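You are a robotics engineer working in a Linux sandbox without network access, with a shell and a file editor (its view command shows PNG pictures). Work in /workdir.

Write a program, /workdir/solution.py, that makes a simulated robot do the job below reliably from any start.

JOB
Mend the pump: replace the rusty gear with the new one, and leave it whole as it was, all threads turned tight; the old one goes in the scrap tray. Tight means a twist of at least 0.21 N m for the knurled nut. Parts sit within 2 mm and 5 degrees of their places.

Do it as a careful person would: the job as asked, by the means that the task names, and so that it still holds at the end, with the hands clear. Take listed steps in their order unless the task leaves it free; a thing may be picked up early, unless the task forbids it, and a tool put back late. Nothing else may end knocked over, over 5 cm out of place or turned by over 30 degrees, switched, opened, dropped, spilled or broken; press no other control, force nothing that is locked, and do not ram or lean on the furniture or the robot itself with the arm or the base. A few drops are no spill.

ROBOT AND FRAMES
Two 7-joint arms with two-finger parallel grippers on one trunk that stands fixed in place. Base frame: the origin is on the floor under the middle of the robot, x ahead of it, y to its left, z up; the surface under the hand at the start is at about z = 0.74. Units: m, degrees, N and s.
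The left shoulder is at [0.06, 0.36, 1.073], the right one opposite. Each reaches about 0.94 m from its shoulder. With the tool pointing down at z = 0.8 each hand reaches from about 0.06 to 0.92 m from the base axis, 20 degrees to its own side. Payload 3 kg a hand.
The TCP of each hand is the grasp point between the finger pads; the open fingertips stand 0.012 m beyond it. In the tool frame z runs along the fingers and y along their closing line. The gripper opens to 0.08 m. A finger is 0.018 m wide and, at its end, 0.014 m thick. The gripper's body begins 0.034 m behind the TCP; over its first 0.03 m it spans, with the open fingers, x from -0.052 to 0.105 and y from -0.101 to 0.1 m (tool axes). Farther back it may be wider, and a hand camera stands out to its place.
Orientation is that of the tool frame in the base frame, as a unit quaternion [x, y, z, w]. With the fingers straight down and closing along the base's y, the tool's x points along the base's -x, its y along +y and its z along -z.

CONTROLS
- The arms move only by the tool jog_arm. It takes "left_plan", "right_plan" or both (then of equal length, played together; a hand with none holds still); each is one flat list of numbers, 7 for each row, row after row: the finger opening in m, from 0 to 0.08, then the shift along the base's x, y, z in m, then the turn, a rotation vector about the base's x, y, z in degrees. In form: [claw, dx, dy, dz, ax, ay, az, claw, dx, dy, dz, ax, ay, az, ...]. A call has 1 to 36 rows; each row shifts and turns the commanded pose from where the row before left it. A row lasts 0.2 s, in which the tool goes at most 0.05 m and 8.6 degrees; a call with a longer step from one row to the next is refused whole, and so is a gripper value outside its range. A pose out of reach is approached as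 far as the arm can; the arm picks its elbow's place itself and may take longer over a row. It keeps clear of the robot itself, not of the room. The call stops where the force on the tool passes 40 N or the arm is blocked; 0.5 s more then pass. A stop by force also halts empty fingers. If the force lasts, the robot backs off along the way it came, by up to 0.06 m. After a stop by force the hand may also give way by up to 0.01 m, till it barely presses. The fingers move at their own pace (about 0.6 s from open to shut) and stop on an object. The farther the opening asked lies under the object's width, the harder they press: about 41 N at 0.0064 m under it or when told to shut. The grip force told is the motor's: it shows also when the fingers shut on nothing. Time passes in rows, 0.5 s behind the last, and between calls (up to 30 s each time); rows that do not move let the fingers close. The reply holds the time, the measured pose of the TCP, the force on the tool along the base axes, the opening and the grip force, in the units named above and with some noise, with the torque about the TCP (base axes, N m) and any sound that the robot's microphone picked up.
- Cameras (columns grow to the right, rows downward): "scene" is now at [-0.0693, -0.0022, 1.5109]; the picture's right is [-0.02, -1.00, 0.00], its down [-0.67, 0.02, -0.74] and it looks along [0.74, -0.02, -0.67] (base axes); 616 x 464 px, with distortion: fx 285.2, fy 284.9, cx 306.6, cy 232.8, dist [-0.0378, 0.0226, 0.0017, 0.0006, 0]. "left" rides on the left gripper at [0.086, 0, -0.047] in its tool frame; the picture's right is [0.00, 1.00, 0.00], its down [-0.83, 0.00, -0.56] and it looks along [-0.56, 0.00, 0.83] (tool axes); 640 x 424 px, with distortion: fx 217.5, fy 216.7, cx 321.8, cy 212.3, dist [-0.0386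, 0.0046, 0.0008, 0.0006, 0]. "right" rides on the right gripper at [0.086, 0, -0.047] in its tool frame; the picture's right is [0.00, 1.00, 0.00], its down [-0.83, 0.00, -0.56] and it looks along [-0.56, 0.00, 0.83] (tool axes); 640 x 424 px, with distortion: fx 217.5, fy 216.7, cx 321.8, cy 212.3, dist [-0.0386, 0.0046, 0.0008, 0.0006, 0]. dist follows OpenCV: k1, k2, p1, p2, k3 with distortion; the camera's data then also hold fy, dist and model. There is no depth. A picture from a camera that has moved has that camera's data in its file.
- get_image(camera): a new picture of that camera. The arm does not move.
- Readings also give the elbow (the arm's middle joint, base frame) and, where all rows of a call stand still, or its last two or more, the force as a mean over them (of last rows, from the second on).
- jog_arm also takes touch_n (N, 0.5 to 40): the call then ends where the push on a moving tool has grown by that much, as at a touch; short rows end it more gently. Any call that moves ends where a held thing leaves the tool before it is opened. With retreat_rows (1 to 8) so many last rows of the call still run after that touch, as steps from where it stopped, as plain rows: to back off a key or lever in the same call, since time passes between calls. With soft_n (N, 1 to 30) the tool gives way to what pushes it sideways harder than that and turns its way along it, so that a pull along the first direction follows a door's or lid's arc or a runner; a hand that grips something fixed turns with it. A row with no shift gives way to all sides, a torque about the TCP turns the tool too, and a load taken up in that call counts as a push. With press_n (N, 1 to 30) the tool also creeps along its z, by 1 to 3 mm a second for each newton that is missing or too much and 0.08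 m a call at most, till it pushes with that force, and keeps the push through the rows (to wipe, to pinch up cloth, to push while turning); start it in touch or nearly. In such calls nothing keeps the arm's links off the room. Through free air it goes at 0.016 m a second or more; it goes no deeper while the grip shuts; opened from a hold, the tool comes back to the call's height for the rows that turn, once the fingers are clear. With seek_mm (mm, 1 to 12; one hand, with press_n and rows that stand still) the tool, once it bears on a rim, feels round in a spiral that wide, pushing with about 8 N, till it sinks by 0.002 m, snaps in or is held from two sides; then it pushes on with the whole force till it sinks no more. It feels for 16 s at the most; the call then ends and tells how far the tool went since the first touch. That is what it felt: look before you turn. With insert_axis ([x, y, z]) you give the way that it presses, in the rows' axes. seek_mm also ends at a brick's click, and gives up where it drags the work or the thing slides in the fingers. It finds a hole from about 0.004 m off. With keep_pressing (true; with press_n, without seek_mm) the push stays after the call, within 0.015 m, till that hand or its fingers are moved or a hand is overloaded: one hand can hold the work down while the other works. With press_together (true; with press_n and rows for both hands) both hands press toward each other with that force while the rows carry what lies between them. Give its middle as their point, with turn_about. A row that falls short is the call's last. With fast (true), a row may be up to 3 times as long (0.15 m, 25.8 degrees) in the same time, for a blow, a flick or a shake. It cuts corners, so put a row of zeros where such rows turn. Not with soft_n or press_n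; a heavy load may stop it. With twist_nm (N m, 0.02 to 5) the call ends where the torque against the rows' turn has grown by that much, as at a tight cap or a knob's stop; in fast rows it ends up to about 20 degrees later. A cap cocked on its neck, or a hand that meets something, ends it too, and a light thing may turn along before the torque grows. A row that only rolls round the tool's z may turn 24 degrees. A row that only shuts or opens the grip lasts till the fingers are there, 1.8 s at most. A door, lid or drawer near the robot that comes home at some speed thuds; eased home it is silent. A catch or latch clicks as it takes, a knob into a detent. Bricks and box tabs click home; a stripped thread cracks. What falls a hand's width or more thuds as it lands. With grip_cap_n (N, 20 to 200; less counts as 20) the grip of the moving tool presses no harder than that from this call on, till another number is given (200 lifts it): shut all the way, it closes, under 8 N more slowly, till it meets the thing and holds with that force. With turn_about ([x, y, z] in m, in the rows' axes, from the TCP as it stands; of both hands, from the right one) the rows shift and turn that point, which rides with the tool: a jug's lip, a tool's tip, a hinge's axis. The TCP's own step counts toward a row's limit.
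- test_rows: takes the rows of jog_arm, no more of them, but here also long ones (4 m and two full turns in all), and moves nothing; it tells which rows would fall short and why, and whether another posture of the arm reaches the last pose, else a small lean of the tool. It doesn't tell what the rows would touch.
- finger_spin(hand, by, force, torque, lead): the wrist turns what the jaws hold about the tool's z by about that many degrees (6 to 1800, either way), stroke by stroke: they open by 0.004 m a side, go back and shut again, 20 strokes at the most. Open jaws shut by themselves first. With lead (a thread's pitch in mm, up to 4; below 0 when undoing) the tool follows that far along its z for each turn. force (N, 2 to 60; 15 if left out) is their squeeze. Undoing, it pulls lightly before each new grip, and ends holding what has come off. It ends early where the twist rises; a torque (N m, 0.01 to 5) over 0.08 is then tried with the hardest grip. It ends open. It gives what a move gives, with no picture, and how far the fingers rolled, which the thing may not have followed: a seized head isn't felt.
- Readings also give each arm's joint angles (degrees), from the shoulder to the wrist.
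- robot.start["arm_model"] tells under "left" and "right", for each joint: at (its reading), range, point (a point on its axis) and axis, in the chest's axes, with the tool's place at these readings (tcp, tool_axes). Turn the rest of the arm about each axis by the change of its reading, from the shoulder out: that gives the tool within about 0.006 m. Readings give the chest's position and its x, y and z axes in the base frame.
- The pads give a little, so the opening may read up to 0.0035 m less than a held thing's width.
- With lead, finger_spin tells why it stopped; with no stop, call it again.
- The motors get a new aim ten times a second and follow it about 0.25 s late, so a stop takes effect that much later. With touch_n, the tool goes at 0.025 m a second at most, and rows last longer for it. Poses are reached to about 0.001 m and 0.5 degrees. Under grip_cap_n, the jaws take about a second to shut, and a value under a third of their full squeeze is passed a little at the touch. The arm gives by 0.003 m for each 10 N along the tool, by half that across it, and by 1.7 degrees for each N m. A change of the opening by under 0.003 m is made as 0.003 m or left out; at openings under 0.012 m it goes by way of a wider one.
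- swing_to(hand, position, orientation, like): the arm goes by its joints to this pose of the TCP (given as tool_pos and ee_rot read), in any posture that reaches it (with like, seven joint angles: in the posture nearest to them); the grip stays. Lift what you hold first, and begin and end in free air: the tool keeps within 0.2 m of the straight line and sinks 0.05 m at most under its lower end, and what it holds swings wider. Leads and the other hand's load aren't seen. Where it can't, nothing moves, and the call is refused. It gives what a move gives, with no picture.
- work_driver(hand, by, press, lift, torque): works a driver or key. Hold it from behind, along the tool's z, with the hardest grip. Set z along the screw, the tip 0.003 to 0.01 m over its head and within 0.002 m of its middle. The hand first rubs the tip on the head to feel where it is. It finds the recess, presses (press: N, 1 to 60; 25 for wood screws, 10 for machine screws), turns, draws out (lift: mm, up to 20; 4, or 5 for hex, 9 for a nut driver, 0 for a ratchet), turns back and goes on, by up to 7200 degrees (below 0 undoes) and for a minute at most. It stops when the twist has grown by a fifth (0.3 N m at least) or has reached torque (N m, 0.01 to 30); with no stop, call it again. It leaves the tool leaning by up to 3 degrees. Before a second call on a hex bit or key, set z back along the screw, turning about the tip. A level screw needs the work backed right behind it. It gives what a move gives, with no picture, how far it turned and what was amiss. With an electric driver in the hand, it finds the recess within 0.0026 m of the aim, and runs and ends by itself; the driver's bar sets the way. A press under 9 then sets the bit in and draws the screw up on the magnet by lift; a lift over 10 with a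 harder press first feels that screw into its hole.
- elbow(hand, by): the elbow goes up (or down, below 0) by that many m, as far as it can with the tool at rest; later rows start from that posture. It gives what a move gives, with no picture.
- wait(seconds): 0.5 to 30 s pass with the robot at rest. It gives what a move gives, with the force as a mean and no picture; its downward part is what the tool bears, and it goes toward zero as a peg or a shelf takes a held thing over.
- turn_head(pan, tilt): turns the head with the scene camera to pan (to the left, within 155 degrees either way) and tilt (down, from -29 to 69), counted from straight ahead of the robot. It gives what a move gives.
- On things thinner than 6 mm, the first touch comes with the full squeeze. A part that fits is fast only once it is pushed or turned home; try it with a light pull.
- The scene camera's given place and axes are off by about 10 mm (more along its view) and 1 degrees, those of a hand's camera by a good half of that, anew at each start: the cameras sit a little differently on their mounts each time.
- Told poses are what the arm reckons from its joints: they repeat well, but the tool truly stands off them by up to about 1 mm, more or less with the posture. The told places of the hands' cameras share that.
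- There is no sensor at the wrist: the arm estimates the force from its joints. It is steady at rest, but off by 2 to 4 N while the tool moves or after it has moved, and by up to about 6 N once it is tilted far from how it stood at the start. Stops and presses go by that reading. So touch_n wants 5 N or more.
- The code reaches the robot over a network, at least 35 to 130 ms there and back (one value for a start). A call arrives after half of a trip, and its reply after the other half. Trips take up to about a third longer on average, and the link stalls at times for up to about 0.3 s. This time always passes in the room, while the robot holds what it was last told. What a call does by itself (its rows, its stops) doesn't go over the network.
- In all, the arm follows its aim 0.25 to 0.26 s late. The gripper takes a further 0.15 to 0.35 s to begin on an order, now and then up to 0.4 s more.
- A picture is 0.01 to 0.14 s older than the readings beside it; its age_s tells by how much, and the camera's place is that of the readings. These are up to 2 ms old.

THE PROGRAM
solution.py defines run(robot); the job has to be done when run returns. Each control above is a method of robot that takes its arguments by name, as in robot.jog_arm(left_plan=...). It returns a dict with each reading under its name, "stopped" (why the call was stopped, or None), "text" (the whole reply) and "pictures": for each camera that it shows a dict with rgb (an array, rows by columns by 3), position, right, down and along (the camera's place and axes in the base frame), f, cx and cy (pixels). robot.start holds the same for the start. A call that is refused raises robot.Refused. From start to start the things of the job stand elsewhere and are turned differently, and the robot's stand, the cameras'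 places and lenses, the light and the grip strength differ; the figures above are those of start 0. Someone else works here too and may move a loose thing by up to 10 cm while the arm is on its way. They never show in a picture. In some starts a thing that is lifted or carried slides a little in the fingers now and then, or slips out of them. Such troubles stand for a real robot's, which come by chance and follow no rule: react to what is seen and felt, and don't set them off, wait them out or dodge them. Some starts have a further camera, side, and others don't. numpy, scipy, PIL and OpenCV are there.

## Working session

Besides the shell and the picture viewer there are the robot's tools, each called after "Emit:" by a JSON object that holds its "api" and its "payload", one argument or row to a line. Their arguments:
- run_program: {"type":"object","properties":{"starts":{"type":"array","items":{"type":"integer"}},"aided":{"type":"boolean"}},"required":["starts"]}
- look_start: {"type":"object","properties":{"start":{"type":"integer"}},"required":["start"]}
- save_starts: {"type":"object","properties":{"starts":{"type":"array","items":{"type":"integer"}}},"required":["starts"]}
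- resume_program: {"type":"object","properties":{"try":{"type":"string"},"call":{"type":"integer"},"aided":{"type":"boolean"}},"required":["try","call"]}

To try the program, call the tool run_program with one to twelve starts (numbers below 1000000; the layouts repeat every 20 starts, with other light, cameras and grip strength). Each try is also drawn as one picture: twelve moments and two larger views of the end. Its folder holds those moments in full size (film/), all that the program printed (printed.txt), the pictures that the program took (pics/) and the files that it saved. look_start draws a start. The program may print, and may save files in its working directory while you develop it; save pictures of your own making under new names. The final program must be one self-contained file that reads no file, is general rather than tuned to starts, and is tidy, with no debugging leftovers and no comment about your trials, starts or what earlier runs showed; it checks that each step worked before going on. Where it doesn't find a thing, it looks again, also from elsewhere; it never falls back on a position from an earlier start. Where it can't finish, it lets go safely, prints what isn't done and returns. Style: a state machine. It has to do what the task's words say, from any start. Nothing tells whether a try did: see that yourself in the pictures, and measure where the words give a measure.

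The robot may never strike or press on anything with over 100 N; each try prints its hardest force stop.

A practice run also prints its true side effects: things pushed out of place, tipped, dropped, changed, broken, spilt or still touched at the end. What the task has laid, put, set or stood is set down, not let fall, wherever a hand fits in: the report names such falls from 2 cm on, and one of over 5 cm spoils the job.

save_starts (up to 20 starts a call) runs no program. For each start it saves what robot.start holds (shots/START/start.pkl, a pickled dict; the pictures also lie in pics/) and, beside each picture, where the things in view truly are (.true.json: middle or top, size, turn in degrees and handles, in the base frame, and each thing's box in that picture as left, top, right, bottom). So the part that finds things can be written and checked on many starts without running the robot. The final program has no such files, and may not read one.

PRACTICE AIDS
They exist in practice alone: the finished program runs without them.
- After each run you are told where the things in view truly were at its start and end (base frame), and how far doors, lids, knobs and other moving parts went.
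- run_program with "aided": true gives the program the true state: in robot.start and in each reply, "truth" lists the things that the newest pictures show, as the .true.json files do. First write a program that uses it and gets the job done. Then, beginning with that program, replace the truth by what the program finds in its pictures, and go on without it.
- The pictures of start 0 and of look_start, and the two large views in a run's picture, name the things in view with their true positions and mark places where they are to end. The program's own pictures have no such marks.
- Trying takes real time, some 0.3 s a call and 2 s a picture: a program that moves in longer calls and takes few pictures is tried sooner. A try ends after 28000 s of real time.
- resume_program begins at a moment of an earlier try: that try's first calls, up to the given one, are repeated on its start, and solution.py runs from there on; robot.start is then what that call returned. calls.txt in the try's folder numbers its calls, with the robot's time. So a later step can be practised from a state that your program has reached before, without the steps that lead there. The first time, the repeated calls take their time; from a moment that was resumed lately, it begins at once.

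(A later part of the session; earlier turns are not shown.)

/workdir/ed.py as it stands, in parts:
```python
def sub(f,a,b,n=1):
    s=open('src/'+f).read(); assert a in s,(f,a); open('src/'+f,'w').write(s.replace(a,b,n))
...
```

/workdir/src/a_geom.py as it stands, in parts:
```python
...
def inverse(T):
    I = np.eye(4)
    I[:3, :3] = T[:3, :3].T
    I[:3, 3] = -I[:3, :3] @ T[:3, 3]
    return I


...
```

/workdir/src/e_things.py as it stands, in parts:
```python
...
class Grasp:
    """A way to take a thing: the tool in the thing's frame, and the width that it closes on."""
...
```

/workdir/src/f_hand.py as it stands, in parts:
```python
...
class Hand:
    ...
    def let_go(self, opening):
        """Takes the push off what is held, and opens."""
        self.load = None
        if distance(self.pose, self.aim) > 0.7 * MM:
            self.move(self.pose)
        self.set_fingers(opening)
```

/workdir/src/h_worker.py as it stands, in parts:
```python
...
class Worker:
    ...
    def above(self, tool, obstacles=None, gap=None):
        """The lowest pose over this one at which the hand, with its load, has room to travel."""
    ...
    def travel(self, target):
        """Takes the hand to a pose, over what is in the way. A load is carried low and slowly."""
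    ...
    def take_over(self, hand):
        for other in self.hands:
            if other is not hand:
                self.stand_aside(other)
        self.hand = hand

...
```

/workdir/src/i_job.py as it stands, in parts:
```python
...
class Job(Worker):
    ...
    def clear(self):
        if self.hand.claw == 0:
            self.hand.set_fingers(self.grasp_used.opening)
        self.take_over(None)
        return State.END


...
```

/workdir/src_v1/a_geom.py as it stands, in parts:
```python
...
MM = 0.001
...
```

```bash
cd /workdir; cat src/h_worker.py
```

```text
# ----------------------------------------------------------------------------
# The two hands at the bench: one works, the other waits aside
# ----------------------------------------------------------------------------

HIGH = TABLE_Z + 0.32       # a hand at this height passes over everything


class Worker:
    """Travels and looks. `hands` has the hand that is nearer to the pump first."""

    def __init__(self, robot):
        self.hands = [Hand(robot, name) for name in ("right", "left")]
        self.hand = self.hands[0]
        self.bench, self.measured = None, False

    def above(self, tool, obstacles=None, gap=None):
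        """The lowest pose over this one at which the hand, with its load, has room to travel."""
        hand = self.hand
        obstacles, gap = obstacles or self.bench.obstacles(hand.load), gap or max(hand.claw, hand.gap * bool(hand.load))

        def has_room(pose):
            load = [] if hand.load is None else [(hand.load.shape, pose @ hand.grip, 0)]
            return obstacles.leave_room(hand.parts(pose, gap) + load, MARGIN)

        if has_room(tool):
            return tool
        low, high = tool[2, 3], max(tool[2, 3], HIGH)
        while high - low > 2 * MM:
            z = (low + high) / 2
            low, high = (low, z) if has_room(level_with(tool, z)) else (z, high)
        return level_with(tool, high)

    def travel(self, target):
        """Takes the hand to a pose, over what is in the way. A load is carried low and slowly."""
        hand, obstacles = self.hand, self.bench.obstacles(self.hand.load)
        step = 0.03 if hand.load is None else 0.018
        hand.keep_elbow_up()
        way = [hand.aim, *hand.way(hand.aim, target, step)]
        if hand.load is not None:
            way[1:-1] = [level_with(pose, obstacles.level) for pose in way[1:-1]]
        heights = np.array([self.above(pose, obstacles)[2, 3] for pose in way])
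        rows = np.arange(len(way))
        heights = (heights - step * np.maximum(abs(rows - rows[:, None]) - 1, 0)).max(1)
        way = [level_with(pose, z) for pose, z in zip(way, heights)]
        hand.go_along([*hand.way(hand.aim, way[0], step), *way, *hand.way(way[-1], target, step), target])

    def look(self):
        """A view from where the working hand is. It sets the hand right by the pump, if that shows."""
        hand, view = self.hand, self.hand.look()
        if hand.load is not None:
            hand.load.pose = view.tool @ hand.grip
        if self.measured:
            hand.correct(self.bench.error_in(view), [view])
        return view

    def stand_aside(self, hand):
        """Takes an empty hand up and out to its own side."""
        aside = at_height(hand.shoulder + (0.33, math.copysign(0.2, hand.shoulder[1]), 0), HIGH)
        start = hand.aim
        if norm(start[:3, 3] - aside) > 0.01:
            inward = 0.12 * (aside - start[:3, 3]) / norm(aside - start[:3, 3])
            hand.move(shift(z=0.08) @ start, raised_to(shift(*inward) @ start, HIGH), stance(aside, 0))

    def take_over(self, hand):
        for other in self.hands:
            if other is not hand:
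                self.stand_aside(other)
        self.hand = hand

    def look_at(self, point, count, lowest=0.09, without=None, earlier=()):
        """Views of a point from new sides; fewer, if there is no room for them."""
        self.hand.claw, views = OPEN, []
        for _ in range(count):
            tool = self.bench.viewpoint(self.hand, point, [*earlier, *views], lowest, without)
            if tool is not None:
                with suppress(OutOfReach):
                    self.travel(tool)
                views.append(self.look())
        return views

    def study(self, point, lowest, without, earlier=()):
        """Two views of a point, by the other hand if the point is far from this one."""
        def span(hand):
            return norm((point - hand.shoulder)[:2])

        nearer = min(self.hands, key=span)
        if span(self.hand) > min(0.82, span(nearer) + 0.25):
            self.take_over(nearer)
        return self.look_at(point, 2, lowest, without, earlier)

    def first_views(self):
        """Views from where the hands stand, and then from high up all over the table."""
        views = [hand.look() for hand in self.hands]
        for view in views:
            mount_by_pads(view)
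            view.mount.grey = np.median(view.raw_hue, axis=(0, 1))
        yield from views
        for hand in self.hands:
            self.take_over(hand)
            for x, y, yaw in ((0.45, 0.3, 0), (0.55, 0.1, 0), (0.55, 0.4, 0), (0.6, 0.2, 90), (0.6, 0.2, -90)):
                hand.go(raised_to(hand.aim, HIGH), stance((x, math.copysign(y, hand.shoulder[1]), HIGH), yaw))
                yield hand.look()

    def measure(self):
        """Measures the pump, both cameras and the table. Returns the views that it took."""
        pumps, views, self.measured = {}, {}, False
        for hand in reversed(self.hands):
            self.take_over(hand)
            pump = self.bench.pump
            own_side = pump[:3, 3] + (0, math.copysign(0.14, hand.shoulder[1]), 0)
            wide = self.look_at(own_side, 1, HIGH - TABLE_Z - 0.02)
            close = self.look_at(pump[:3, 3] + 0.115 * UP, 3, 0.05)
            if len(close) == 3:
                pump = calibrate(close, pump)
            clarity = hand.mount.clarity * agreement(close, PUMP, pump) / USUAL
            if len(close) < 3 or clarity < 0.55:
                raise Trouble("the pump does not show from close by")
            set_grey(close[0], pump)
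            pumps[hand], views[hand], hand.mount.clarity = pump, wide + close, min(clarity, 1.0)
        self.bench, self.measured = Bench(pumps[self.hand]), True
        for hand in self.hands:
            hand.correct((self.bench.pump - pumps[hand])[:3, 3], views[hand])
        return sum(views.values(), [])

    def lookouts(self):
        """Points from over which the whole table can be searched."""
        middle = self.bench.pump[:3, 3]
        return [middle + (x, y, 0.02) for y in (-0.14, 0.14, -0.38, 0.38) for x in (-0.12, 0.12)]

    def follow_lead(self, thing, point):
        """Looks for a thing near a point, and once more if in doubt. Returns if found, and the views."""
        bench = self.bench
        views = self.study(point, 0.08, thing)
        pose, likeness = bench.identify(thing, views, point) if views else (None, 0)
        if HINT < likeness < SURE:
            point = carry(pose, thing.shape.middle)
            views += self.study(point, 0.08, thing, views)
            pose, likeness = bench.identify(thing, views, point)
        # Rust hardly stands out from the tray's red.
        found = likeness > DOUBTFUL or (likeness > HINT / 2 and thing is bench.rusty and bench.is_scrapped(pose))
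        if found:
            bench.note(thing, pose)
            for view in views:
                bench.table.add(view, bench.solids())
        return found, views

    def find(self, thing, leads):
        """Finds a thing by the leads, then by what shows near them, then all over the table."""
        bench, lookouts, visited = self.bench, self.lookouts(), []
        while (leads or lookouts) and len(visited) < 12:
            if leads:
                point = leads.pop(0)
                found, views = self.follow_lead(thing, point)
                if found:
                    return
                visited.append(point)
            else:
                point = lookouts.pop(0)
                views = self.study(point, 0.16, thing)
            if views:
                leads += [p for p in bench.leads(thing, views) if norm((p - point)[:2]) < 0.25][:2]
            leads = [p for p in leads if all(norm((p - q)[:2]) > 0.015 for q in visited)]
        raise Trouble(f"the {thing.name} is not to be found")

    def look_at_load(self):
        """Measures how the load sits in the fingers now. Returns the view, and whether it shows."""
        hand, thing = self.hand, self.hand.load
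        view = self.look()
        pose, likeness = self.bench.in_fingers(thing, view, hand.grip)
        if likeness > LIKELY:
            hand.grip, thing.pose = inverse(view.tool) @ pose, pose
        return view, likeness > LIKELY
```

```bash
cd /workdir; cat src/i_job.py
```

```text
# ----------------------------------------------------------------------------
# The job, as a state machine
# ----------------------------------------------------------------------------

MOST_TROUBLES, MOST_ERRANDS = 14, 32
SNUG, TIGHT = 0.25, 0.4     # twists (N m) that end the running down and the tightening of a nut
# How a part is moved aside, try after try: along the tool's x and y (mm), and a gear's turn.
NUDGES = ((0, 0, 0), (0, 0, 0), (0.8, 0, 0), (-0.8, 0, 0), (0, 0, 5), (0, 0, -5),
          (0, 0.7, 0), (0, -0.7, 0), (1.6, 0, 0), (-1.6, 0, 0))


class State(Enum):
    FIND_PUMP = auto()
    SURVEY = auto()
    CHOOSE = auto()
    LOCATE = auto()
    PLAN = auto()
    DRAG = auto()
    GRASP = auto()
    UNSCREW = auto()
    LIFT = auto()
    CARRY = auto()
    LOWER = auto()
    SCREW = auto()
    TIGHTEN = auto()
    RELEASE = auto()
    RECOVER = auto()
    PUT_DOWN = auto()
    CLEAR = auto()
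    END = auto()


class Goal(Enum):
    SEAT = "its seat"
    TRAY = "the tray"
    TABLE = "the table"


class Job(Worker):
    """Each state is the method of its name, which returns the next state.

    An errand takes one part to one goal: CHOOSE, LOCATE, PLAN, GRASP, (UNSCREW,) LIFT, CARRY,
    LOWER, (SCREW, TIGHTEN,) RELEASE, LOCATE. Trouble in any state leads to RECOVER.
    """

    def __init__(self, robot):
        super().__init__(robot)
        self.refusal = robot.Refused
        self.surveyed = False
        self.troubles = self.errands = self.misses = 0
        self.seen = set()               # the things that were found since anything was touched
        self.part = self.goal = self.grasp_used = self.target = None
        self.points, self.tilt = [], 0  # where and how the part may be set down
        self.giving_up_load = False

    def run(self):
        state = State.FIND_PUMP
        while state is not State.END:
            try:
                state = getattr(self, state.name.lower())()
            except (Trouble, ValueError, self.refusal) as trouble:
                print(f"Trouble in {state.name}: {trouble}")
                self.troubles += 1
                if state is State.CLEAR:
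                    state = State.END
                else:
                    state = State.CLEAR if self.troubles > MOST_TROUBLES + 2 else State.RECOVER
        self.report()

    def report(self):
        if not self.surveyed:
            print("Not done: the pump could not be measured, and nothing was touched.")
            return
        undone = [part.name for part in self.bench.parts if not self.bench.is_done(part)]
        if undone:
            print("Not done: not in place, or not tight:", ", ".join(undone))
        else:
            print("Done: the new gear is in, the pump is whole and tight, the rusty gear is in the tray.")

    # Getting to know the bench

    def find_pump(self):
        for view in self.first_views():
            pump = spot_pump(view)
            if pump is not None:
                self.hands.sort(key=lambda hand: norm(pump[:3, 3] - hand.shoulder) + 0.04 * (hand.name == "left"))
                self.bench = Bench(pump)
                set_grey(view, pump)
                self.bench.table.add(view, self.bench.solids())
                return State.SURVEY
        return State.CLEAR

    def survey(self):
        views, bench = self.measure(), self.bench
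        for view in views:
            bench.table.add(view, bench.solids())
        for thing in (bench.tray, bench.block):
            for point in bench.leads(thing, views)[:3]:
                pose, likeness = bench.identify(thing, nearest_views(views, point), point)
                if likeness > LIKELY:
                    bench.note(thing, pose)
                    break
        bench.table = TableMap(bench.pump[:3, 3])
        for view in views:
            bench.table.add(view, bench.solids())
        self.find(bench.new, bench.leads(bench.new, views)[:3])
        self.surveyed = True
        return State.CHOOSE

    def choose(self):
        """Takes the first part that isn't where it belongs, or what has to come off before it."""
        bench = self.bench
        undone = [part for part in bench.parts if not bench.is_done(part)]
        if not undone or self.errands >= MOST_ERRANDS:
            return State.CLEAR
        part = undone[0]
        covered = part not in bench.nuts and (part is not bench.rusty or bench.is_in_the_way(part))
        later = bench.parts[bench.parts.index(part) + 1:] if covered else []
        over = [other for other in later if bench.is_in_the_way(other)]
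        if over:
            self.part, self.goal = over[-1], Goal.TABLE
        else:
            self.part, self.goal = part, Goal.TRAY if part is bench.rusty else Goal.SEAT
        return State.LOCATE if self.unseen() else State.PLAN

    def unseen(self):
        """What the errand needs and has not been seen since anything was touched."""
        needed = [self.part, self.bench.tray] if self.goal is Goal.TRAY else [self.part]
        return [thing for thing in needed if thing not in self.seen]

    def locate(self):
        for thing in self.unseen():
            self.find(thing, [] if thing.pose is None else [thing.middle])
            self.seen.add(thing)
        return State.CHOOSE

    # Planning an errand

    def choices(self, grip, obstacles):
        """The sets of poses that the part may be taken to with a grip, the best set first."""
        part = self.part
        if self.goal is Goal.SEAT:
            return [part.alike(part.entry)] if part.may_enter(grip) else []
        return ([pose for pose in part.set_poses(point, self.tilt, grip)
                 if self.goal is Goal.TRAY
                 or self.bench.are_free(carry(pose, part.shape.skin[::3]), obstacles).all()]
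                for point in self.points)

    def landing(self, hand, tool, grip, obstacles):
        """The pose to take the part to from a tool pose, or None."""
        screwing = self.goal is Goal.SEAT and self.part in self.bench.nuts
        yaw = 360 if screwing else hand.yaw_of(tool)
        choices = self.choices(grip, obstacles)
        return self.bench.landing(hand, grip, self.grasp_used.opening, choices, yaw, obstacles)

    def stages(self):
        """The goal, and then ways to bring the part into a better position on the table."""
        bench, part = self.bench, self.part
        tilt_now = tilt_of(part.pose)
        tilts = sorted(tilt for tilt in part.rests + part.steps if tilt < tilt_now + 15)
        if self.goal is Goal.SEAT:
            yield Goal.SEAT, [], 0
        if self.goal is Goal.TRAY:
            yield from ((Goal.TRAY, bench.in_tray(), tilt) for tilt in tilts)
        points = [] if self.goal is Goal.TABLE else bench.parking(part, self.hands)
        points = points or bench.parking(part, self.hands[:1])
        elsewhere = [point for point in points if norm((point - part.middle)[:2]) > 0.05]
        yield from ((Goal.TABLE, points if tilt < tilt_now - 10 else elsewhere, tilt) for tilt in tilts)

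    def plan(self):
        """Finds a hand and a grasp that take the part to its goal, or a stage nearer to it."""
        part = self.part
        before, after, grasps = self.bench.obstacles(), self.bench.obstacles(part), {}
        for hand in self.hands:
            def cost(grasp):
                return grasp.drawback + abs(hand.yaw_of(part.pose @ grasp.tool) - hand.yaw_of(hand.aim)) / 20

            grasps[hand] = [grasp for grasp in sorted(part.grasps(), key=cost)
                            if hand.fits(part.pose @ grasp.tool, grasp.opening, before)]
        self.errands += 1
        for self.goal, self.points, self.tilt in list(self.stages()):
            for hand in self.hands:
                for self.grasp_used in grasps[hand]:
                    if self.will_do(hand, after):
                        print(f"The {hand.name} hand takes the {part.name} to {self.goal.value}.")
                        return State.GRASP
        return State.DRAG

    def will_do(self, hand, obstacles):
        pick = self.part.pose @ self.grasp_used.tool
        landing = self.landing(hand, pick, inverse(self.grasp_used.tool), obstacles)
        if landing is None:
            return False
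        self.take_over(hand)
        return hand.can_pass(pick, landing @ self.grasp_used.tool)

    def drag(self):
        """Draws a part that cannot be taken as it lies toward free table, under the fingertips."""
        hand, tool, way = self.bench.drag_for(self.part, self.hands)
        print(f"The {hand.name} hand draws the {self.part.name} clear.")
        self.take_over(hand)
        self.travel(self.above(tool))
        self.seen.clear()
        hand.set_fingers(0.0)
        if hand.move(shift(z=-6 * MM) @ tool, step=0.003, touch_n=6):
            raise Trouble(f"the fingertips do not meet the {self.part.name}")
        pressing = shift(z=-4 * MM) @ hand.aim
        hand.move(pressing, shift(*way) @ pressing, step=0.005)
        self.part.pose = shift(*way) @ self.part.pose
        return State.RELEASE

    # Taking, carrying and putting

    def grasp(self):
        hand, part, grasp = self.hand, self.part, self.grasp_used
        hand.claw = grasp.opening
        self.travel(self.above(part.pose @ grasp.tool))
        self.seen.clear()
        if not self.bench.confirm(part, self.look()):
            print(f"The {part.name} is no longer where it was.")
            self.errands -= 0.5
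            return State.LOCATE
        if part in self.bench.nuts and part.on_pump:
            part.pose = part.upright_on_stud()
        tool = part.pose @ grasp.tool
        hand.go(raised_to(tool, hand.aim[2, 3]))
        hand.move(tool, step=0.004, touch_n=8)
        if distance(hand.pose, tool) > 2.5 * MM:
            raise Trouble(f"the fingers met something on the way to the {part.name}")
        hand.go(tool)
        hand.settle()
        self.close_on_part()
        if part in self.bench.nuts and part.on_pump:
            return State.SCREW if self.goal is Goal.SEAT and not part.jammed else State.UNSCREW
        miss = (inverse(hand.pose) @ tool)[:3, 3]
        hand.load, hand.grip = part, shift(x=miss[0], z=miss[2]) @ inverse(grasp.tool)
        return State.LIFT

    def close_on_part(self):
        self.hand.set_fingers(self.grasp_used.width - 0.5 * MM, 0.0)
        if not -4.5 * MM < self.hand.gap - self.grasp_used.width < 2.5 * MM:
            raise Trouble(f"the fingers shut to {self.hand.gap / MM:.1f} mm on the {self.part.name}")

    def check_hold(self):
        if self.hand.gap < self.grasp_used.width - 6 * MM:
            raise Trouble(f"the {self.part.name} slipped out of the fingers")

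    def lift(self):
        self.misses = 0
        self.hand.go(self.above(self.hand.aim), step=0.008)
        self.check_hold()
        return State.CARRY

    def tool_at_goal(self):
        """The tool pose in which the load gets to its goal, a little aside after a miss."""
        hand = self.hand
        self.target = self.landing(hand, hand.aim, hand.grip, self.bench.obstacles(self.part))
        if self.target is None:
            raise Trouble(f"the {self.part.name} cannot be put in {self.goal.value} as it is held")
        x, y, spin = NUDGES[self.misses]
        tool = self.target @ turn(z=spin * (self.part is self.bench.new)) @ inverse(hand.grip)
        return level_with(tool @ shift(x * MM, y * MM), tool[2, 3])

    def carry(self):
        bench = self.bench
        over_rim = shift(z=0.026 if self.goal is Goal.TRAY else 0)
        self.travel(self.above(over_rim @ self.above(self.tool_at_goal())))
        self.check_hold()
        view, shows = self.look_at_load()
        if not shows:
            raise Trouble(f"the {self.part.name} does not show in the fingers")
        if self.goal is Goal.SEAT and self.part is bench.new:
            bench.read_teeth(view, [(GEAR, bench.new.pose)])
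        if self.goal is Goal.TRAY and not bench.confirm(bench.tray, view):
            raise Trouble("the tray is no longer where it was")
        return State.LOWER

    def lower(self):
        """Lowers the load till it touches, and looks whether it is then where it should be."""
        hand, part = self.hand, self.part
        tool = self.tool_at_goal()
        self.travel(self.above(tool))
        if self.goal is Goal.SEAT:
            hand.settle()
        hand.move(shift(z=-2 * MM) @ tool, step=0.002, touch_n=6)
        for _ in range(3):
            if self.goal is Goal.SEAT and 1.2 * MM < (hand.pose - tool)[2, 3] < part.lead_in:
                hand.move(level_with(hand.aim, tool[2, 3] - 2 * MM), step=0.002, touch_n=10)
        self.check_hold()
        self.look_at_load()
        height = (part.pose - self.target)[2, 3]
        if self.goal is not Goal.SEAT:
            if height > 4 * MM:
                raise Trouble(f"the {part.name} met something above {self.goal.value}")
            return State.RELEASE
        if part in self.bench.nuts and part.matches(part.pose, self.target):
            return State.SCREW
        if part not in self.bench.nuts and part.on_pump and height < 5 * MM:
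            return State.RELEASE
        self.misses += 1
        print(f"The {part.name} stops {height / MM:.1f} mm above its place.")
        if self.misses == len(NUDGES):
            raise Trouble(f"the {part.name} does not go in")
        hand.go(self.above(hand.aim), step=0.008)
        return State.LOWER

    def release(self):
        hand = self.hand
        hand.let_go(self.grasp_used.opening if hand.gap > 5 * MM or hand.load else hand.claw)
        self.giving_up_load = False
        hand.go(self.above(hand.aim, gap=OPEN), step=0.015)
        hand.claw = OPEN
        return State.LOCATE

    # The nuts

    def nut_grip(self, yaw):
        """The tool pose on the nut's head at a yaw."""
        return stance(self.part.pose[:3, 3] + self.grasp_used.tool[2, 3] * UP, yaw)

    def stroke_ends(self):
        """The least and the greatest yaw at which the fingers have room to open round the nut."""
        hand, obstacles = self.hand, self.bench.obstacles(self.part)
        head = self.part.seat[:3, 3] + self.grasp_used.tool[2, 3] * UP
        yaws = [yaw for yaw in hand.yaws(head, 5)
                if obstacles.leave_room(hand.parts(stance(head, yaw), self.grasp_used.opening))]
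        if len(yaws) < 20:
            raise Trouble(f"there is no room to turn the {self.part.name}")
        return yaws[0], yaws[-1]

    def wind(self, yaw, swing, **stops):
        """Turns the gripped nut round its stud till the tool has a yaw, going along with the thread.

        Returns whether it got there without a stop.
        """
        hand, nut = self.hand, self.part
        start, stud = hand.yaw_of(hand.aim), shift(*nut.seat[:3, 3])

        def screwed(pose, by):
            rise = max(by / 360 * PITCH, min((nut.seat - nut.pose)[2, 3], 0))
            return stud @ shift(z=rise) @ turn(z=by) @ inverse(stud) @ pose

        shares = [*eased(abs(yaw - start) / swing), 1]
        free = hand.follow([screwed(hand.aim, share * (yaw - start)) for share in shares], **stops)
        nut.pose = screwed(nut.pose, hand.yaw_of(hand.aim) - start)
        return free

    def regrip(self, yaw):
        """Takes the nut anew at a yaw; the open fingers go back above the drive shaft."""
        hand, over = self.hand, shift(z=10 * MM)
        hand.let_go(self.grasp_used.opening)
        hand.go(over @ self.nut_grip(hand.yaw_of(hand.aim)), over @ self.nut_grip(yaw), self.nut_grip(yaw),
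                step=0.015, swing=22)
        hand.settle()
        self.close_on_part()

    def comes_off(self):
        """Pulls lightly at the gripped nut."""
        hand = self.hand
        start = hand.aim
        hand.move(shift(z=7 * MM) @ start, step=0.0015, touch_n=8)
        if hand.pose[2, 3] > start[2, 3] + 3.5 * MM:
            return True
        hand.move(start)
        return False

    def unscrew(self):
        hand, nut = self.hand, self.part
        least, greatest = self.stroke_ends()
        nut.tight = False
        for _ in range(14):
            if not self.wind(greatest, swing=22):
                raise Trouble(f"the {nut.name} does not turn")
            if (nut.pose - nut.entry)[2, 3] > -1.5 * PITCH and self.comes_off():
                hand.load, hand.grip = nut, inverse(self.grasp_used.tool)
                nut.jammed = False
                return State.LIFT
            nut.pose = shift(z=min((nut.entry - nut.pose)[2, 3], 0)) @ nut.pose
            self.regrip(least)
        raise Trouble(f"the {nut.name} does not come off")

    def screw(self):
        """Runs the nut down, slowly over the first and the last turns, till it is snug."""
        nut = self.part
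        least, greatest = self.stroke_ends()
        nut.pose, early_stops = nut.upright_on_stud(), 0
        for _ in range(14):
            if self.hand.load is None and (nut.pose - nut.seat)[2, 3] > 1.7 * PITCH:
                stopped = not self.wind(least, swing=22, twist_nm=TIGHT)
            else:
                stopped = not self.wind(least, swing=7, twist_nm=SNUG)
            self.regrip(greatest)
            if stopped and (nut.pose - nut.seat)[2, 3] < PITCH:
                return State.TIGHTEN
            early_stops += stopped
            if early_stops > 3:
                break
        nut.jammed = True
        raise Trouble(f"the {nut.name} does not run down")

    def tighten(self):
        """Turns the nut slowly against its seat, till from a new grip it hardly gives any more."""
        hand, greatest = self.hand, self.stroke_ends()[1]
        for check in (False, True, True, True):
            start = hand.yaw_of(hand.aim)
            stopped = not self.wind(start - 120, swing=2, twist_nm=TIGHT)
            if check and stopped and start - hand.yaw_of(hand.aim) < 30:
                self.part.tight = True
                return State.RELEASE
            self.regrip(greatest)
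        raise Trouble(f"the {self.part.name} does not get tight")

    # When things go wrong, and at the end

    def recover(self):
        hand, bench = self.hand, self.bench
        self.seen.clear()
        hand.aim = hand.pose
        if hand.load is not None:
            self.part.pose = hand.pose @ hand.grip
            if hand.gap < self.grasp_used.width - 6 * MM:
                hand.load, below = None, bench.levels_at(self.part.middle, self.part)[0]
                self.part.pose = level_with(self.part.pose, min(below[2], self.part.pose[2, 3]))
            elif self.giving_up_load or self.troubles >= MOST_TROUBLES:
                return State.PUT_DOWN
            else:
                self.giving_up_load, points = True, bench.parking(self.part, {hand, self.hands[0]})
                self.goal, self.points, self.tilt = Goal.TABLE, points[1:], 0
                return State.LIFT
        if self.troubles >= MOST_TROUBLES:
            return State.CLEAR
        if not self.surveyed:
            return State.FIND_PUMP
        return State.RELEASE if hand.claw < OPEN else State.CHOOSE

    def put_down(self):
        """Sets the load on a free spot by touch alone, or where it is if the hand cannot leave."""
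        hand = self.hand
        try:
            for point in self.bench.parking(self.part, [hand])[:1]:
                self.travel(self.above(shift(*at_height(point - self.part.middle, 0)) @ hand.aim))
        except Trouble as trouble:
            print(f"Trouble in PUT_DOWN: {trouble}")
        hand.move(placed(hand.aim, at_height(hand.aim[:3, 3], self.bench.table.z)), step=0.003, touch_n=6)
        self.part.pose = hand.pose @ hand.grip
        return State.RELEASE

    def clear(self):
        if self.hand.claw == 0:
            self.hand.set_fingers(self.grasp_used.opening)
        self.take_over(None)
        return State.END


def run(robot):
    Job(robot).run()
```

```bash
cd /workdir; cat ed.py; cat > /tmp/e1.py <<'P'
from ed import *
sub('h_worker.py','''    def above(self, tool, obstacles=None, gap=None):
        """The lowest pose over this one at which the hand, with its load, has room to travel."""
        hand = self.hand
        obstacles, gap = obstacles or self.bench.obstacles(hand.load), gap or max(hand.claw, hand.gap * bool(hand.load))
''','''    def above(self, tool, obstacles=None, gap=None):
        """The lowest pose over this one at which the hand, with its load, has room to travel."""
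        hand = self.hand
        obstacles = obstacles or self.bench.obstacles(hand.load)
        gap = gap or (hand.claw if hand.load is None else hand.gap)
''')
sub('i_job.py','''        hand.let_go(self.grasp_used.opening if hand.gap > 5 * MM or hand.load else hand.claw)
''','''        hand.let_go(self.grasp_used.opening)
''')
sub('i_job.py','''        self.take_over(hand)
        self.travel(self.above(tool))
        self.seen.clear()
''','''        self.grasp_used = Grasp(inverse(self.part.pose) @ tool, width=0, slack=0, drawback=0)
        self.take_over(hand)
        self.travel(self.above(tool))
        self.seen.clear()
''')
P
PYTHONPATH=. python3 /tmp/e1.py; ./build.sh dbg; cat src/b_models.py src/d_table.py; cat dev.py; ls
```

```text
def sub(f,a,b,n=1):
    s=open('src/'+f).read(); assert a in s,(f,a); open('src/'+f,'w').write(s.replace(a,b,n))
def cut(f,a,b,new):
    s=open('src/'+f).read(); i=s.index(a); j=s.index(b,i) if b else len(s); open('src/'+f,'w').write(s[:i]+new+s[j:])
2203 lines
# ----------------------------------------------------------------------------
# The things of the job. Each has its origin at its foot and z up;
# the pump's x runs along it, toward the drive gear.
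# ----------------------------------------------------------------------------

TEETH = 13
TOOTH = 360 / TEETH
STUD_X, GEAR_X = 58.0, 19.5
GEAR_Z, PLATE_Z, COVER_Z, NUT_Z = 19.0, 54.0, 62.0, 76.0
PITCH, THREAD = 1.25 * MM, 8 * MM
FLANGE = oblong(140, 58, 16)


def polar(corners):
    r, a = np.array(corners).T
    return np.c_[r * np.cos(np.radians(a)), r * np.sin(np.radians(a))]


def with_shaft(shape, top):
    shape.prism(circle(7, corners=20), 34.3, top - 1.2, "sides")
    return shape.curve(circle(7), top - 1.2, 1).curve(circle(5.8), top, -1)


def gear_shape(top):
    """A gear with a tooth on its x axis, a short stub below and a shaft up to `top`."""
    flank = [(15.8, 5.0), (18.0, 7.7), (20.3, 5.7), (22.45, 1.4)]
    tooth = [(r, -a) for r, a in flank] + flank[::-1]
    outline = polar([(r, a + k * TOOTH) for k in range(TEETH) for r, a in tooth])
    shape = Shape(1.3).prism(circle(15.8, corners=TEETH), 14.7, 34.3)
    shape.curve(outline, 14.7).curve(outline, 34.3)
    shape.prism(circle(7, corners=20), 1, 14.7, "bottom sides")
    for k in range(TEETH):
        solid = polar([(15, -6), (18.3, -7.5), (22.45, 0), (18.3, 7.5), (15, 6)])
        shape.prism(solid, 14.7, 34.3, "sides", turn(z=k * TOOTH))
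    return with_shaft(shape, top)


def casing_shape():
    shape = Shape(2.5).prism(oblong(200.6, 104.5, 6.5), 0, 8.5, "top bottom sides")
    shape.prism(FLANGE, 8.5, 52.4, "bottom sides").curve(FLANGE, 52.4, 1).curve(FLANGE, 53.9, -1)
    for x in (-1, 1):
        shape.prism(circle(3.9, x * STUD_X, corners=12), 54, 85.4, "sides")
        shape.curve(circle(3, x * STUD_X), 85.4)
        shape.curve(circle(23.1, x * GEAR_X, corners=60), 53.6, where=lambda p: p[:, 0] * x > 1)
        port = shift(z=31.4 * MM) @ turn(x=90 * x)
        shape.prism(circle(10.4, corners=16), 29, 41.9, "top", port)
        for y in (-1, 1):
            shape.prism(circle(6.4, x * 86, y * 39, corners=12), 8.5, 12.3, "top")
    return shape


def plate_shape():
    shape = Shape(2.5).prism(FLANGE, 0.5, 7.7, "top bottom sides")
    for x in (-1, 1):
        shape.curve(circle(5.4, x * STUD_X), 7.8).curve(circle(8.1, x * GEAR_X), 7.8)
    return shape


def cover_shape():
    shape = Shape(2.5).prism(FLANGE, 0.9, 13, "top bottom sides").curve(circle(7.3, GEAR_X), 20)
    for x in (-1, 1):
        shape.prism(circle(13.8, x * GEAR_X), 13.3, 19.8, "top bottom sides")
        shape.curve(circle(4.2, x * STUD_X), 13.7).curve(circle(4.2, x * STUD_X), 0.2)
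        shape.curve(circle(7.3, x * GEAR_X), 0.2)
    return shape


def nut_shape():
    shape = Shape(1.3).prism(circle(8), 0.3, 19, "bottom sides")
    shape.prism(circle(13.9), 19, 31.2, "bottom sides").curve(circle(4.3), 31.8)
    return shape.curve(circle(13.75), 31.3, 1).curve(circle(13.3), 32, -1).curve(circle(4.3), 0.2)


def tray_shape():
    rim = oblong(149.5, 119.5, 9)
    shape = Shape(3.0).prism(rim, 0, 4, "bottom").curve(rim, 29)
    for x, y, length, width in ((73, 0, 4, 110), (-73, 0, 4, 110), (0, 58, 140, 4), (0, -58, 140, 4)):
        shape.prism(oblong(length, width, x=x, y=y), 4, 30)
    return shape


CASING, PLATE, COVER, NUT, TRAY = casing_shape(), plate_shape(), cover_shape(), nut_shape(), tray_shape()
GEAR, DRIVE_GEAR, SHAFT = gear_shape(55), gear_shape(79), with_shaft(Shape(1.3), 79)
PUMP = (Shape(2.5).join(CASING, 0, 0).join(SHAFT, GEAR_X, GEAR_Z).join(PLATE, 0, PLATE_Z)
        .join(COVER, 0, COVER_Z).join(NUT, -STUD_X, NUT_Z).join(NUT, STUD_X, NUT_Z))
BASE, BODY = Shape(2.5).prism(oblong(200, 104), 0, 8.5), Shape(2.5).prism(FLANGE, 8.5, 54)
BLOCK = Shape(3.0).prism(oblong(82, 64), 0, 24, "top bottom sides").curve(circle(8), 24)

# The hand, in the tool frame; a finger is given from its pad's face outward.
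FINGERTIP = 12 * MM
FINGER = Shape(6.0).prism(oblong(18, 14, y=7), -6, 12).prism(
    np.array([(7, -5), (7, -36), (27, -36), (27, -24), (14, -5)], float), -10.5, 10.5,
    frame=turn(y=90) @ turn(z=90))
PALM = (Shape(12.0).prism(oblong(60, 202), -105, -34).prism(oblong(144, 50, x=18), -100, -38)
        .prism(oblong(20, 50, x=98), -100, -48)
        .prism(circle(85, corners=8), -145, -105).prism(circle(55, corners=8), -260, -145))
PALM_FRONT = Shape(12.0).prism(oblong(44, 202), -105, -33)
WRIST = Shape(15.0).prism(circle(65, corners=8), -65, 65)


def pad_edges(side):
    """The outline of a finger's dark pad, by which the camera is set right."""
    shape = Shape(0.8)
    for a, b in (((8.87, 1.5, 9.84), (8.87, 8, 9.84)), ((8.87, 9.34, 8.5), (8.87, 9.43, -5)),
                 ((6, 8.37, -5.44), (-8, 8.37, -5.44)), ((-8.54, 2, -5.44), (-8.54, 8, -5.44))):
        shape.line(np.multiply(a, (1, side, 1)), np.multiply(b, (1, side, 1)))
    return shape


PAD_EDGES = {side: pad_edges(side) for side in (1, -1)}


def fingers(tool, gap):
    return [(FINGER, tool @ turn(z=a) @ shift(y=gap / 2)) for a in (0, 180)]
# ----------------------------------------------------------------------------
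# The table top
# ----------------------------------------------------------------------------

CELL = 0.004


def cells_round(middle, reach):
    """A level grid of points."""
    x, y = np.mgrid[-reach:reach:CELL, -reach:reach:CELL]
    return np.dstack([x, y, 0 * x]) + middle


def sampled(view, image, cells, blockers):
    """An image's values at the cells, and whether each is in view with no blocker on its ray."""
    beyond = (1.5 * cells - 0.5 * view.camera[:3, 3]).reshape(-1, 3)
    seen = view.sees(beyond, [*view.hand, *blockers]).reshape(cells.shape[:2])
    seen = ndimage.binary_erosion(seen, iterations=2)
    pixels = view.pixels(cells).astype(np.float32)
    return seen * cv2.remap(image.astype(np.float32), pixels, None, cv2.INTER_LINEAR), seen


def spots(views, masks, middle, reach, size, blockers):
    """Places on the level of `middle` where the masks show a patch of about this size."""
    cells = cells_round(middle, reach)
    marks, seen = np.sum([sampled(view, mask, cells, blockers)
                          for view, mask in zip(views, masks)], axis=0)
    likeness = (marks / np.maximum(seen, 1)) ** 2
    patch = (ndimage.gaussian_filter(likeness, 0.25 * size / CELL)
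             - ndimage.gaussian_filter(likeness, 0.8 * size / CELL))
    peaks = (patch == ndimage.maximum_filter(patch, round(size / CELL))) & (patch > 0.17)
    return list(cells[peaks][np.argsort(-patch[peaks])])


class TableMap:
    """Where the table is bare, and where something that isn't known may stand."""

    def __init__(self, middle):
        self.cells = cells_round(middle, 0.7)
        self.z = middle[2]
        self.bare, self.behind_known = np.zeros((2, *self.cells.shape[:2]), bool)
        self.room, self.bank = np.zeros(self.bare.shape), np.zeros((0, 3))

    def add(self, view, known):
        in_view = sampled(view, view.bare, self.cells, ())[1]
        bare, seen = sampled(view, view.bare, self.cells, known)
        sharp = norm(self.cells - view.camera[:3, 3], axis=2) < 0.7
        self.bare |= (bare > 0.5) & sharp
        self.behind_known |= in_view & ~seen
        free = ~ndimage.binary_opening(~self.bare, np.ones((5, 5)))
        self.room = ndimage.distance_transform_edt(free) * CELL
        # What is not known, beyond the table's near edge, counts as a steep bank.
        unknown = ~free & ~self.behind_known & np.maximum.accumulate(free, axis=0)
        unknown = ndimage.binary_opening(unknown, np.ones((5, 5)))
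        height = np.minimum(2 * ndimage.distance_transform_edt(unknown) * CELL, 0.27)
        self.bank = (self.cells + height[..., None] * UP)[::3, ::3][unknown[::3, ::3]]

    def room_at(self, points):
        """How far the bare table reaches round each of the points."""
        index = np.round((points[..., :2] - self.cells[0, 0, :2]) / CELL).astype(int)
        return self.room[tuple(np.moveaxis(index.clip(0, len(self.room) - 1), -1, 0))]
# development helpers (not part of the solution)
import json,glob,pickle,os,sys,time
_ns={}
for _f in sorted(glob.glob('/workdir/src/*.py')):
    exec(compile(open(_f).read(),_f,'exec'),globals())
class _S:
    def support(self):
        """For each point, 0 to 1: whether an edge has its crest there."""
        slope = self.profile(np.array([-2.0, -0.7, 0.0, 0.7, 2.0]))
        crest = slope[:, 1:4].max(1)
        share = crest / np.maximum(slope.max(1), 1e-6)
        return crest * crest / (crest * crest + 1) * share ** 2

Trace.support=_S.support
def load_pic(png):
    d=json.load(open(png[:-4]+'.json')); d['rgb']=cv2.imread(png)[:,:,::-1].copy(); return d
def tool_of(r,h):
    T=shift(*r[h+'_tool_pos']); T[:3,:3]=Rotation.from_quat(r[h+'_ee_rot']).as_matrix(); return T
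def start_of(n): return pickle.load(open(f'/workdir/shots/{n}/start.pkl','rb'))
def told(n,h):
    s=start_of(n); return inverse(tool_of(s,h))@camera_pose(s['pictures'][h])
def overlay(view,items,scale=3,pad=25,crop=True,rot=True):
    im=cv2.resize(np.clip(view.rgb[:,:,::-1],0,255).astype(np.uint8),None,fx=scale,fy=scale,interpolation=cv2.INTER_CUBIC)
    allp=[]
    for shape,pose,*bl in items:
        t=Trace(view,shape,pose,bl[0] if bl else ()); s=t.support()
        for p,v in zip(t.pixels,s):
            q=((p+0.5)*scale-0.5)
            cv2.circle(im,(int(round(q[0]*8)),int(round(q[1]*8))),8,(0,int(255*min(1,2*v)),255 if v<0.5 else 0) if v<0.5 else (255,0,255),-1,cv2.LINE_AA,3)
        allp.append(t.pixels)
    allp=np.concatenate(allp) if allp else np.zeros((0,2))
    if crop and len(allp):
        a=np.maximum(allp.min(0)-pad,0).astype(int)*scale;b=(allp.max(0)+pad).astype(int)*scale
        im=im[a[1]:b[1],a[0]:b[0]]
    return cv2.rotate(im,cv2.ROTATE_180) if rot else im
def run_dir(r): return sorted(glob.glob(f'/workdir/runs/{r}*'))[0]
def run_meta(r):
    """Looks by their picture's number."""
    m=pickle.load(open(run_dir(r)+'/meta.pkl','rb'))
    if True:
        nums=sorted(int(os.path.basename(f).split('_')[0]) for f in glob.glob(run_dir(r)+'/pics/*.png'))
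        nums=[n for n in nums if n>2]
        ids=m.pop('identify',[]); to=dict(zip(sorted(m),nums))
        IDS[r]=[(a,[to[n] for n in ns],p,o) for a,ns,p,o in ids]
        m=dict(zip(nums,[m[k] for k in sorted(m)]))
    return m
IDS={}
def run_view(r,n,meta=None):
    m=(meta or run_meta(r))[n]; mt=Mount(m['mtold']); mt.pose=m['mount']; mt.grey=m['grey']; mt.clarity=m.get('clarity',1)
    v=View(load_pic(f"{run_dir(r)}/pics/{n:03d}_{m['hand']}.png"),mt,m['told'][:3,3]+m.get('offset',0),m['gap']); v.meta=m; return v
def run_bench(v):
    b=Bench(v.meta['pump'])
    for t in b.things: t.pose=v.meta['things'][t.name]
    return b
build.sh
dbg.py
dev.py
dims.py
dims1.pkl
dims2.pkl
ed.py
lay.py
lg.sh
lib0.py
mont.py
mount2.pkl
mv.py
pics
runs
shots
show_truth.py
solution.py
src
src_v1
start0
t1.py
t_anchor.py
t_cal.py
t_fit1.py
t_fit2.py
t_fit3.py
t_g.py
t_g2.py
t_hue.py
t_id.py
t_l2.py
t_load.py
t_map.py
t_pump.py
t_tray.py
t_v.py
t_x.py
v
```

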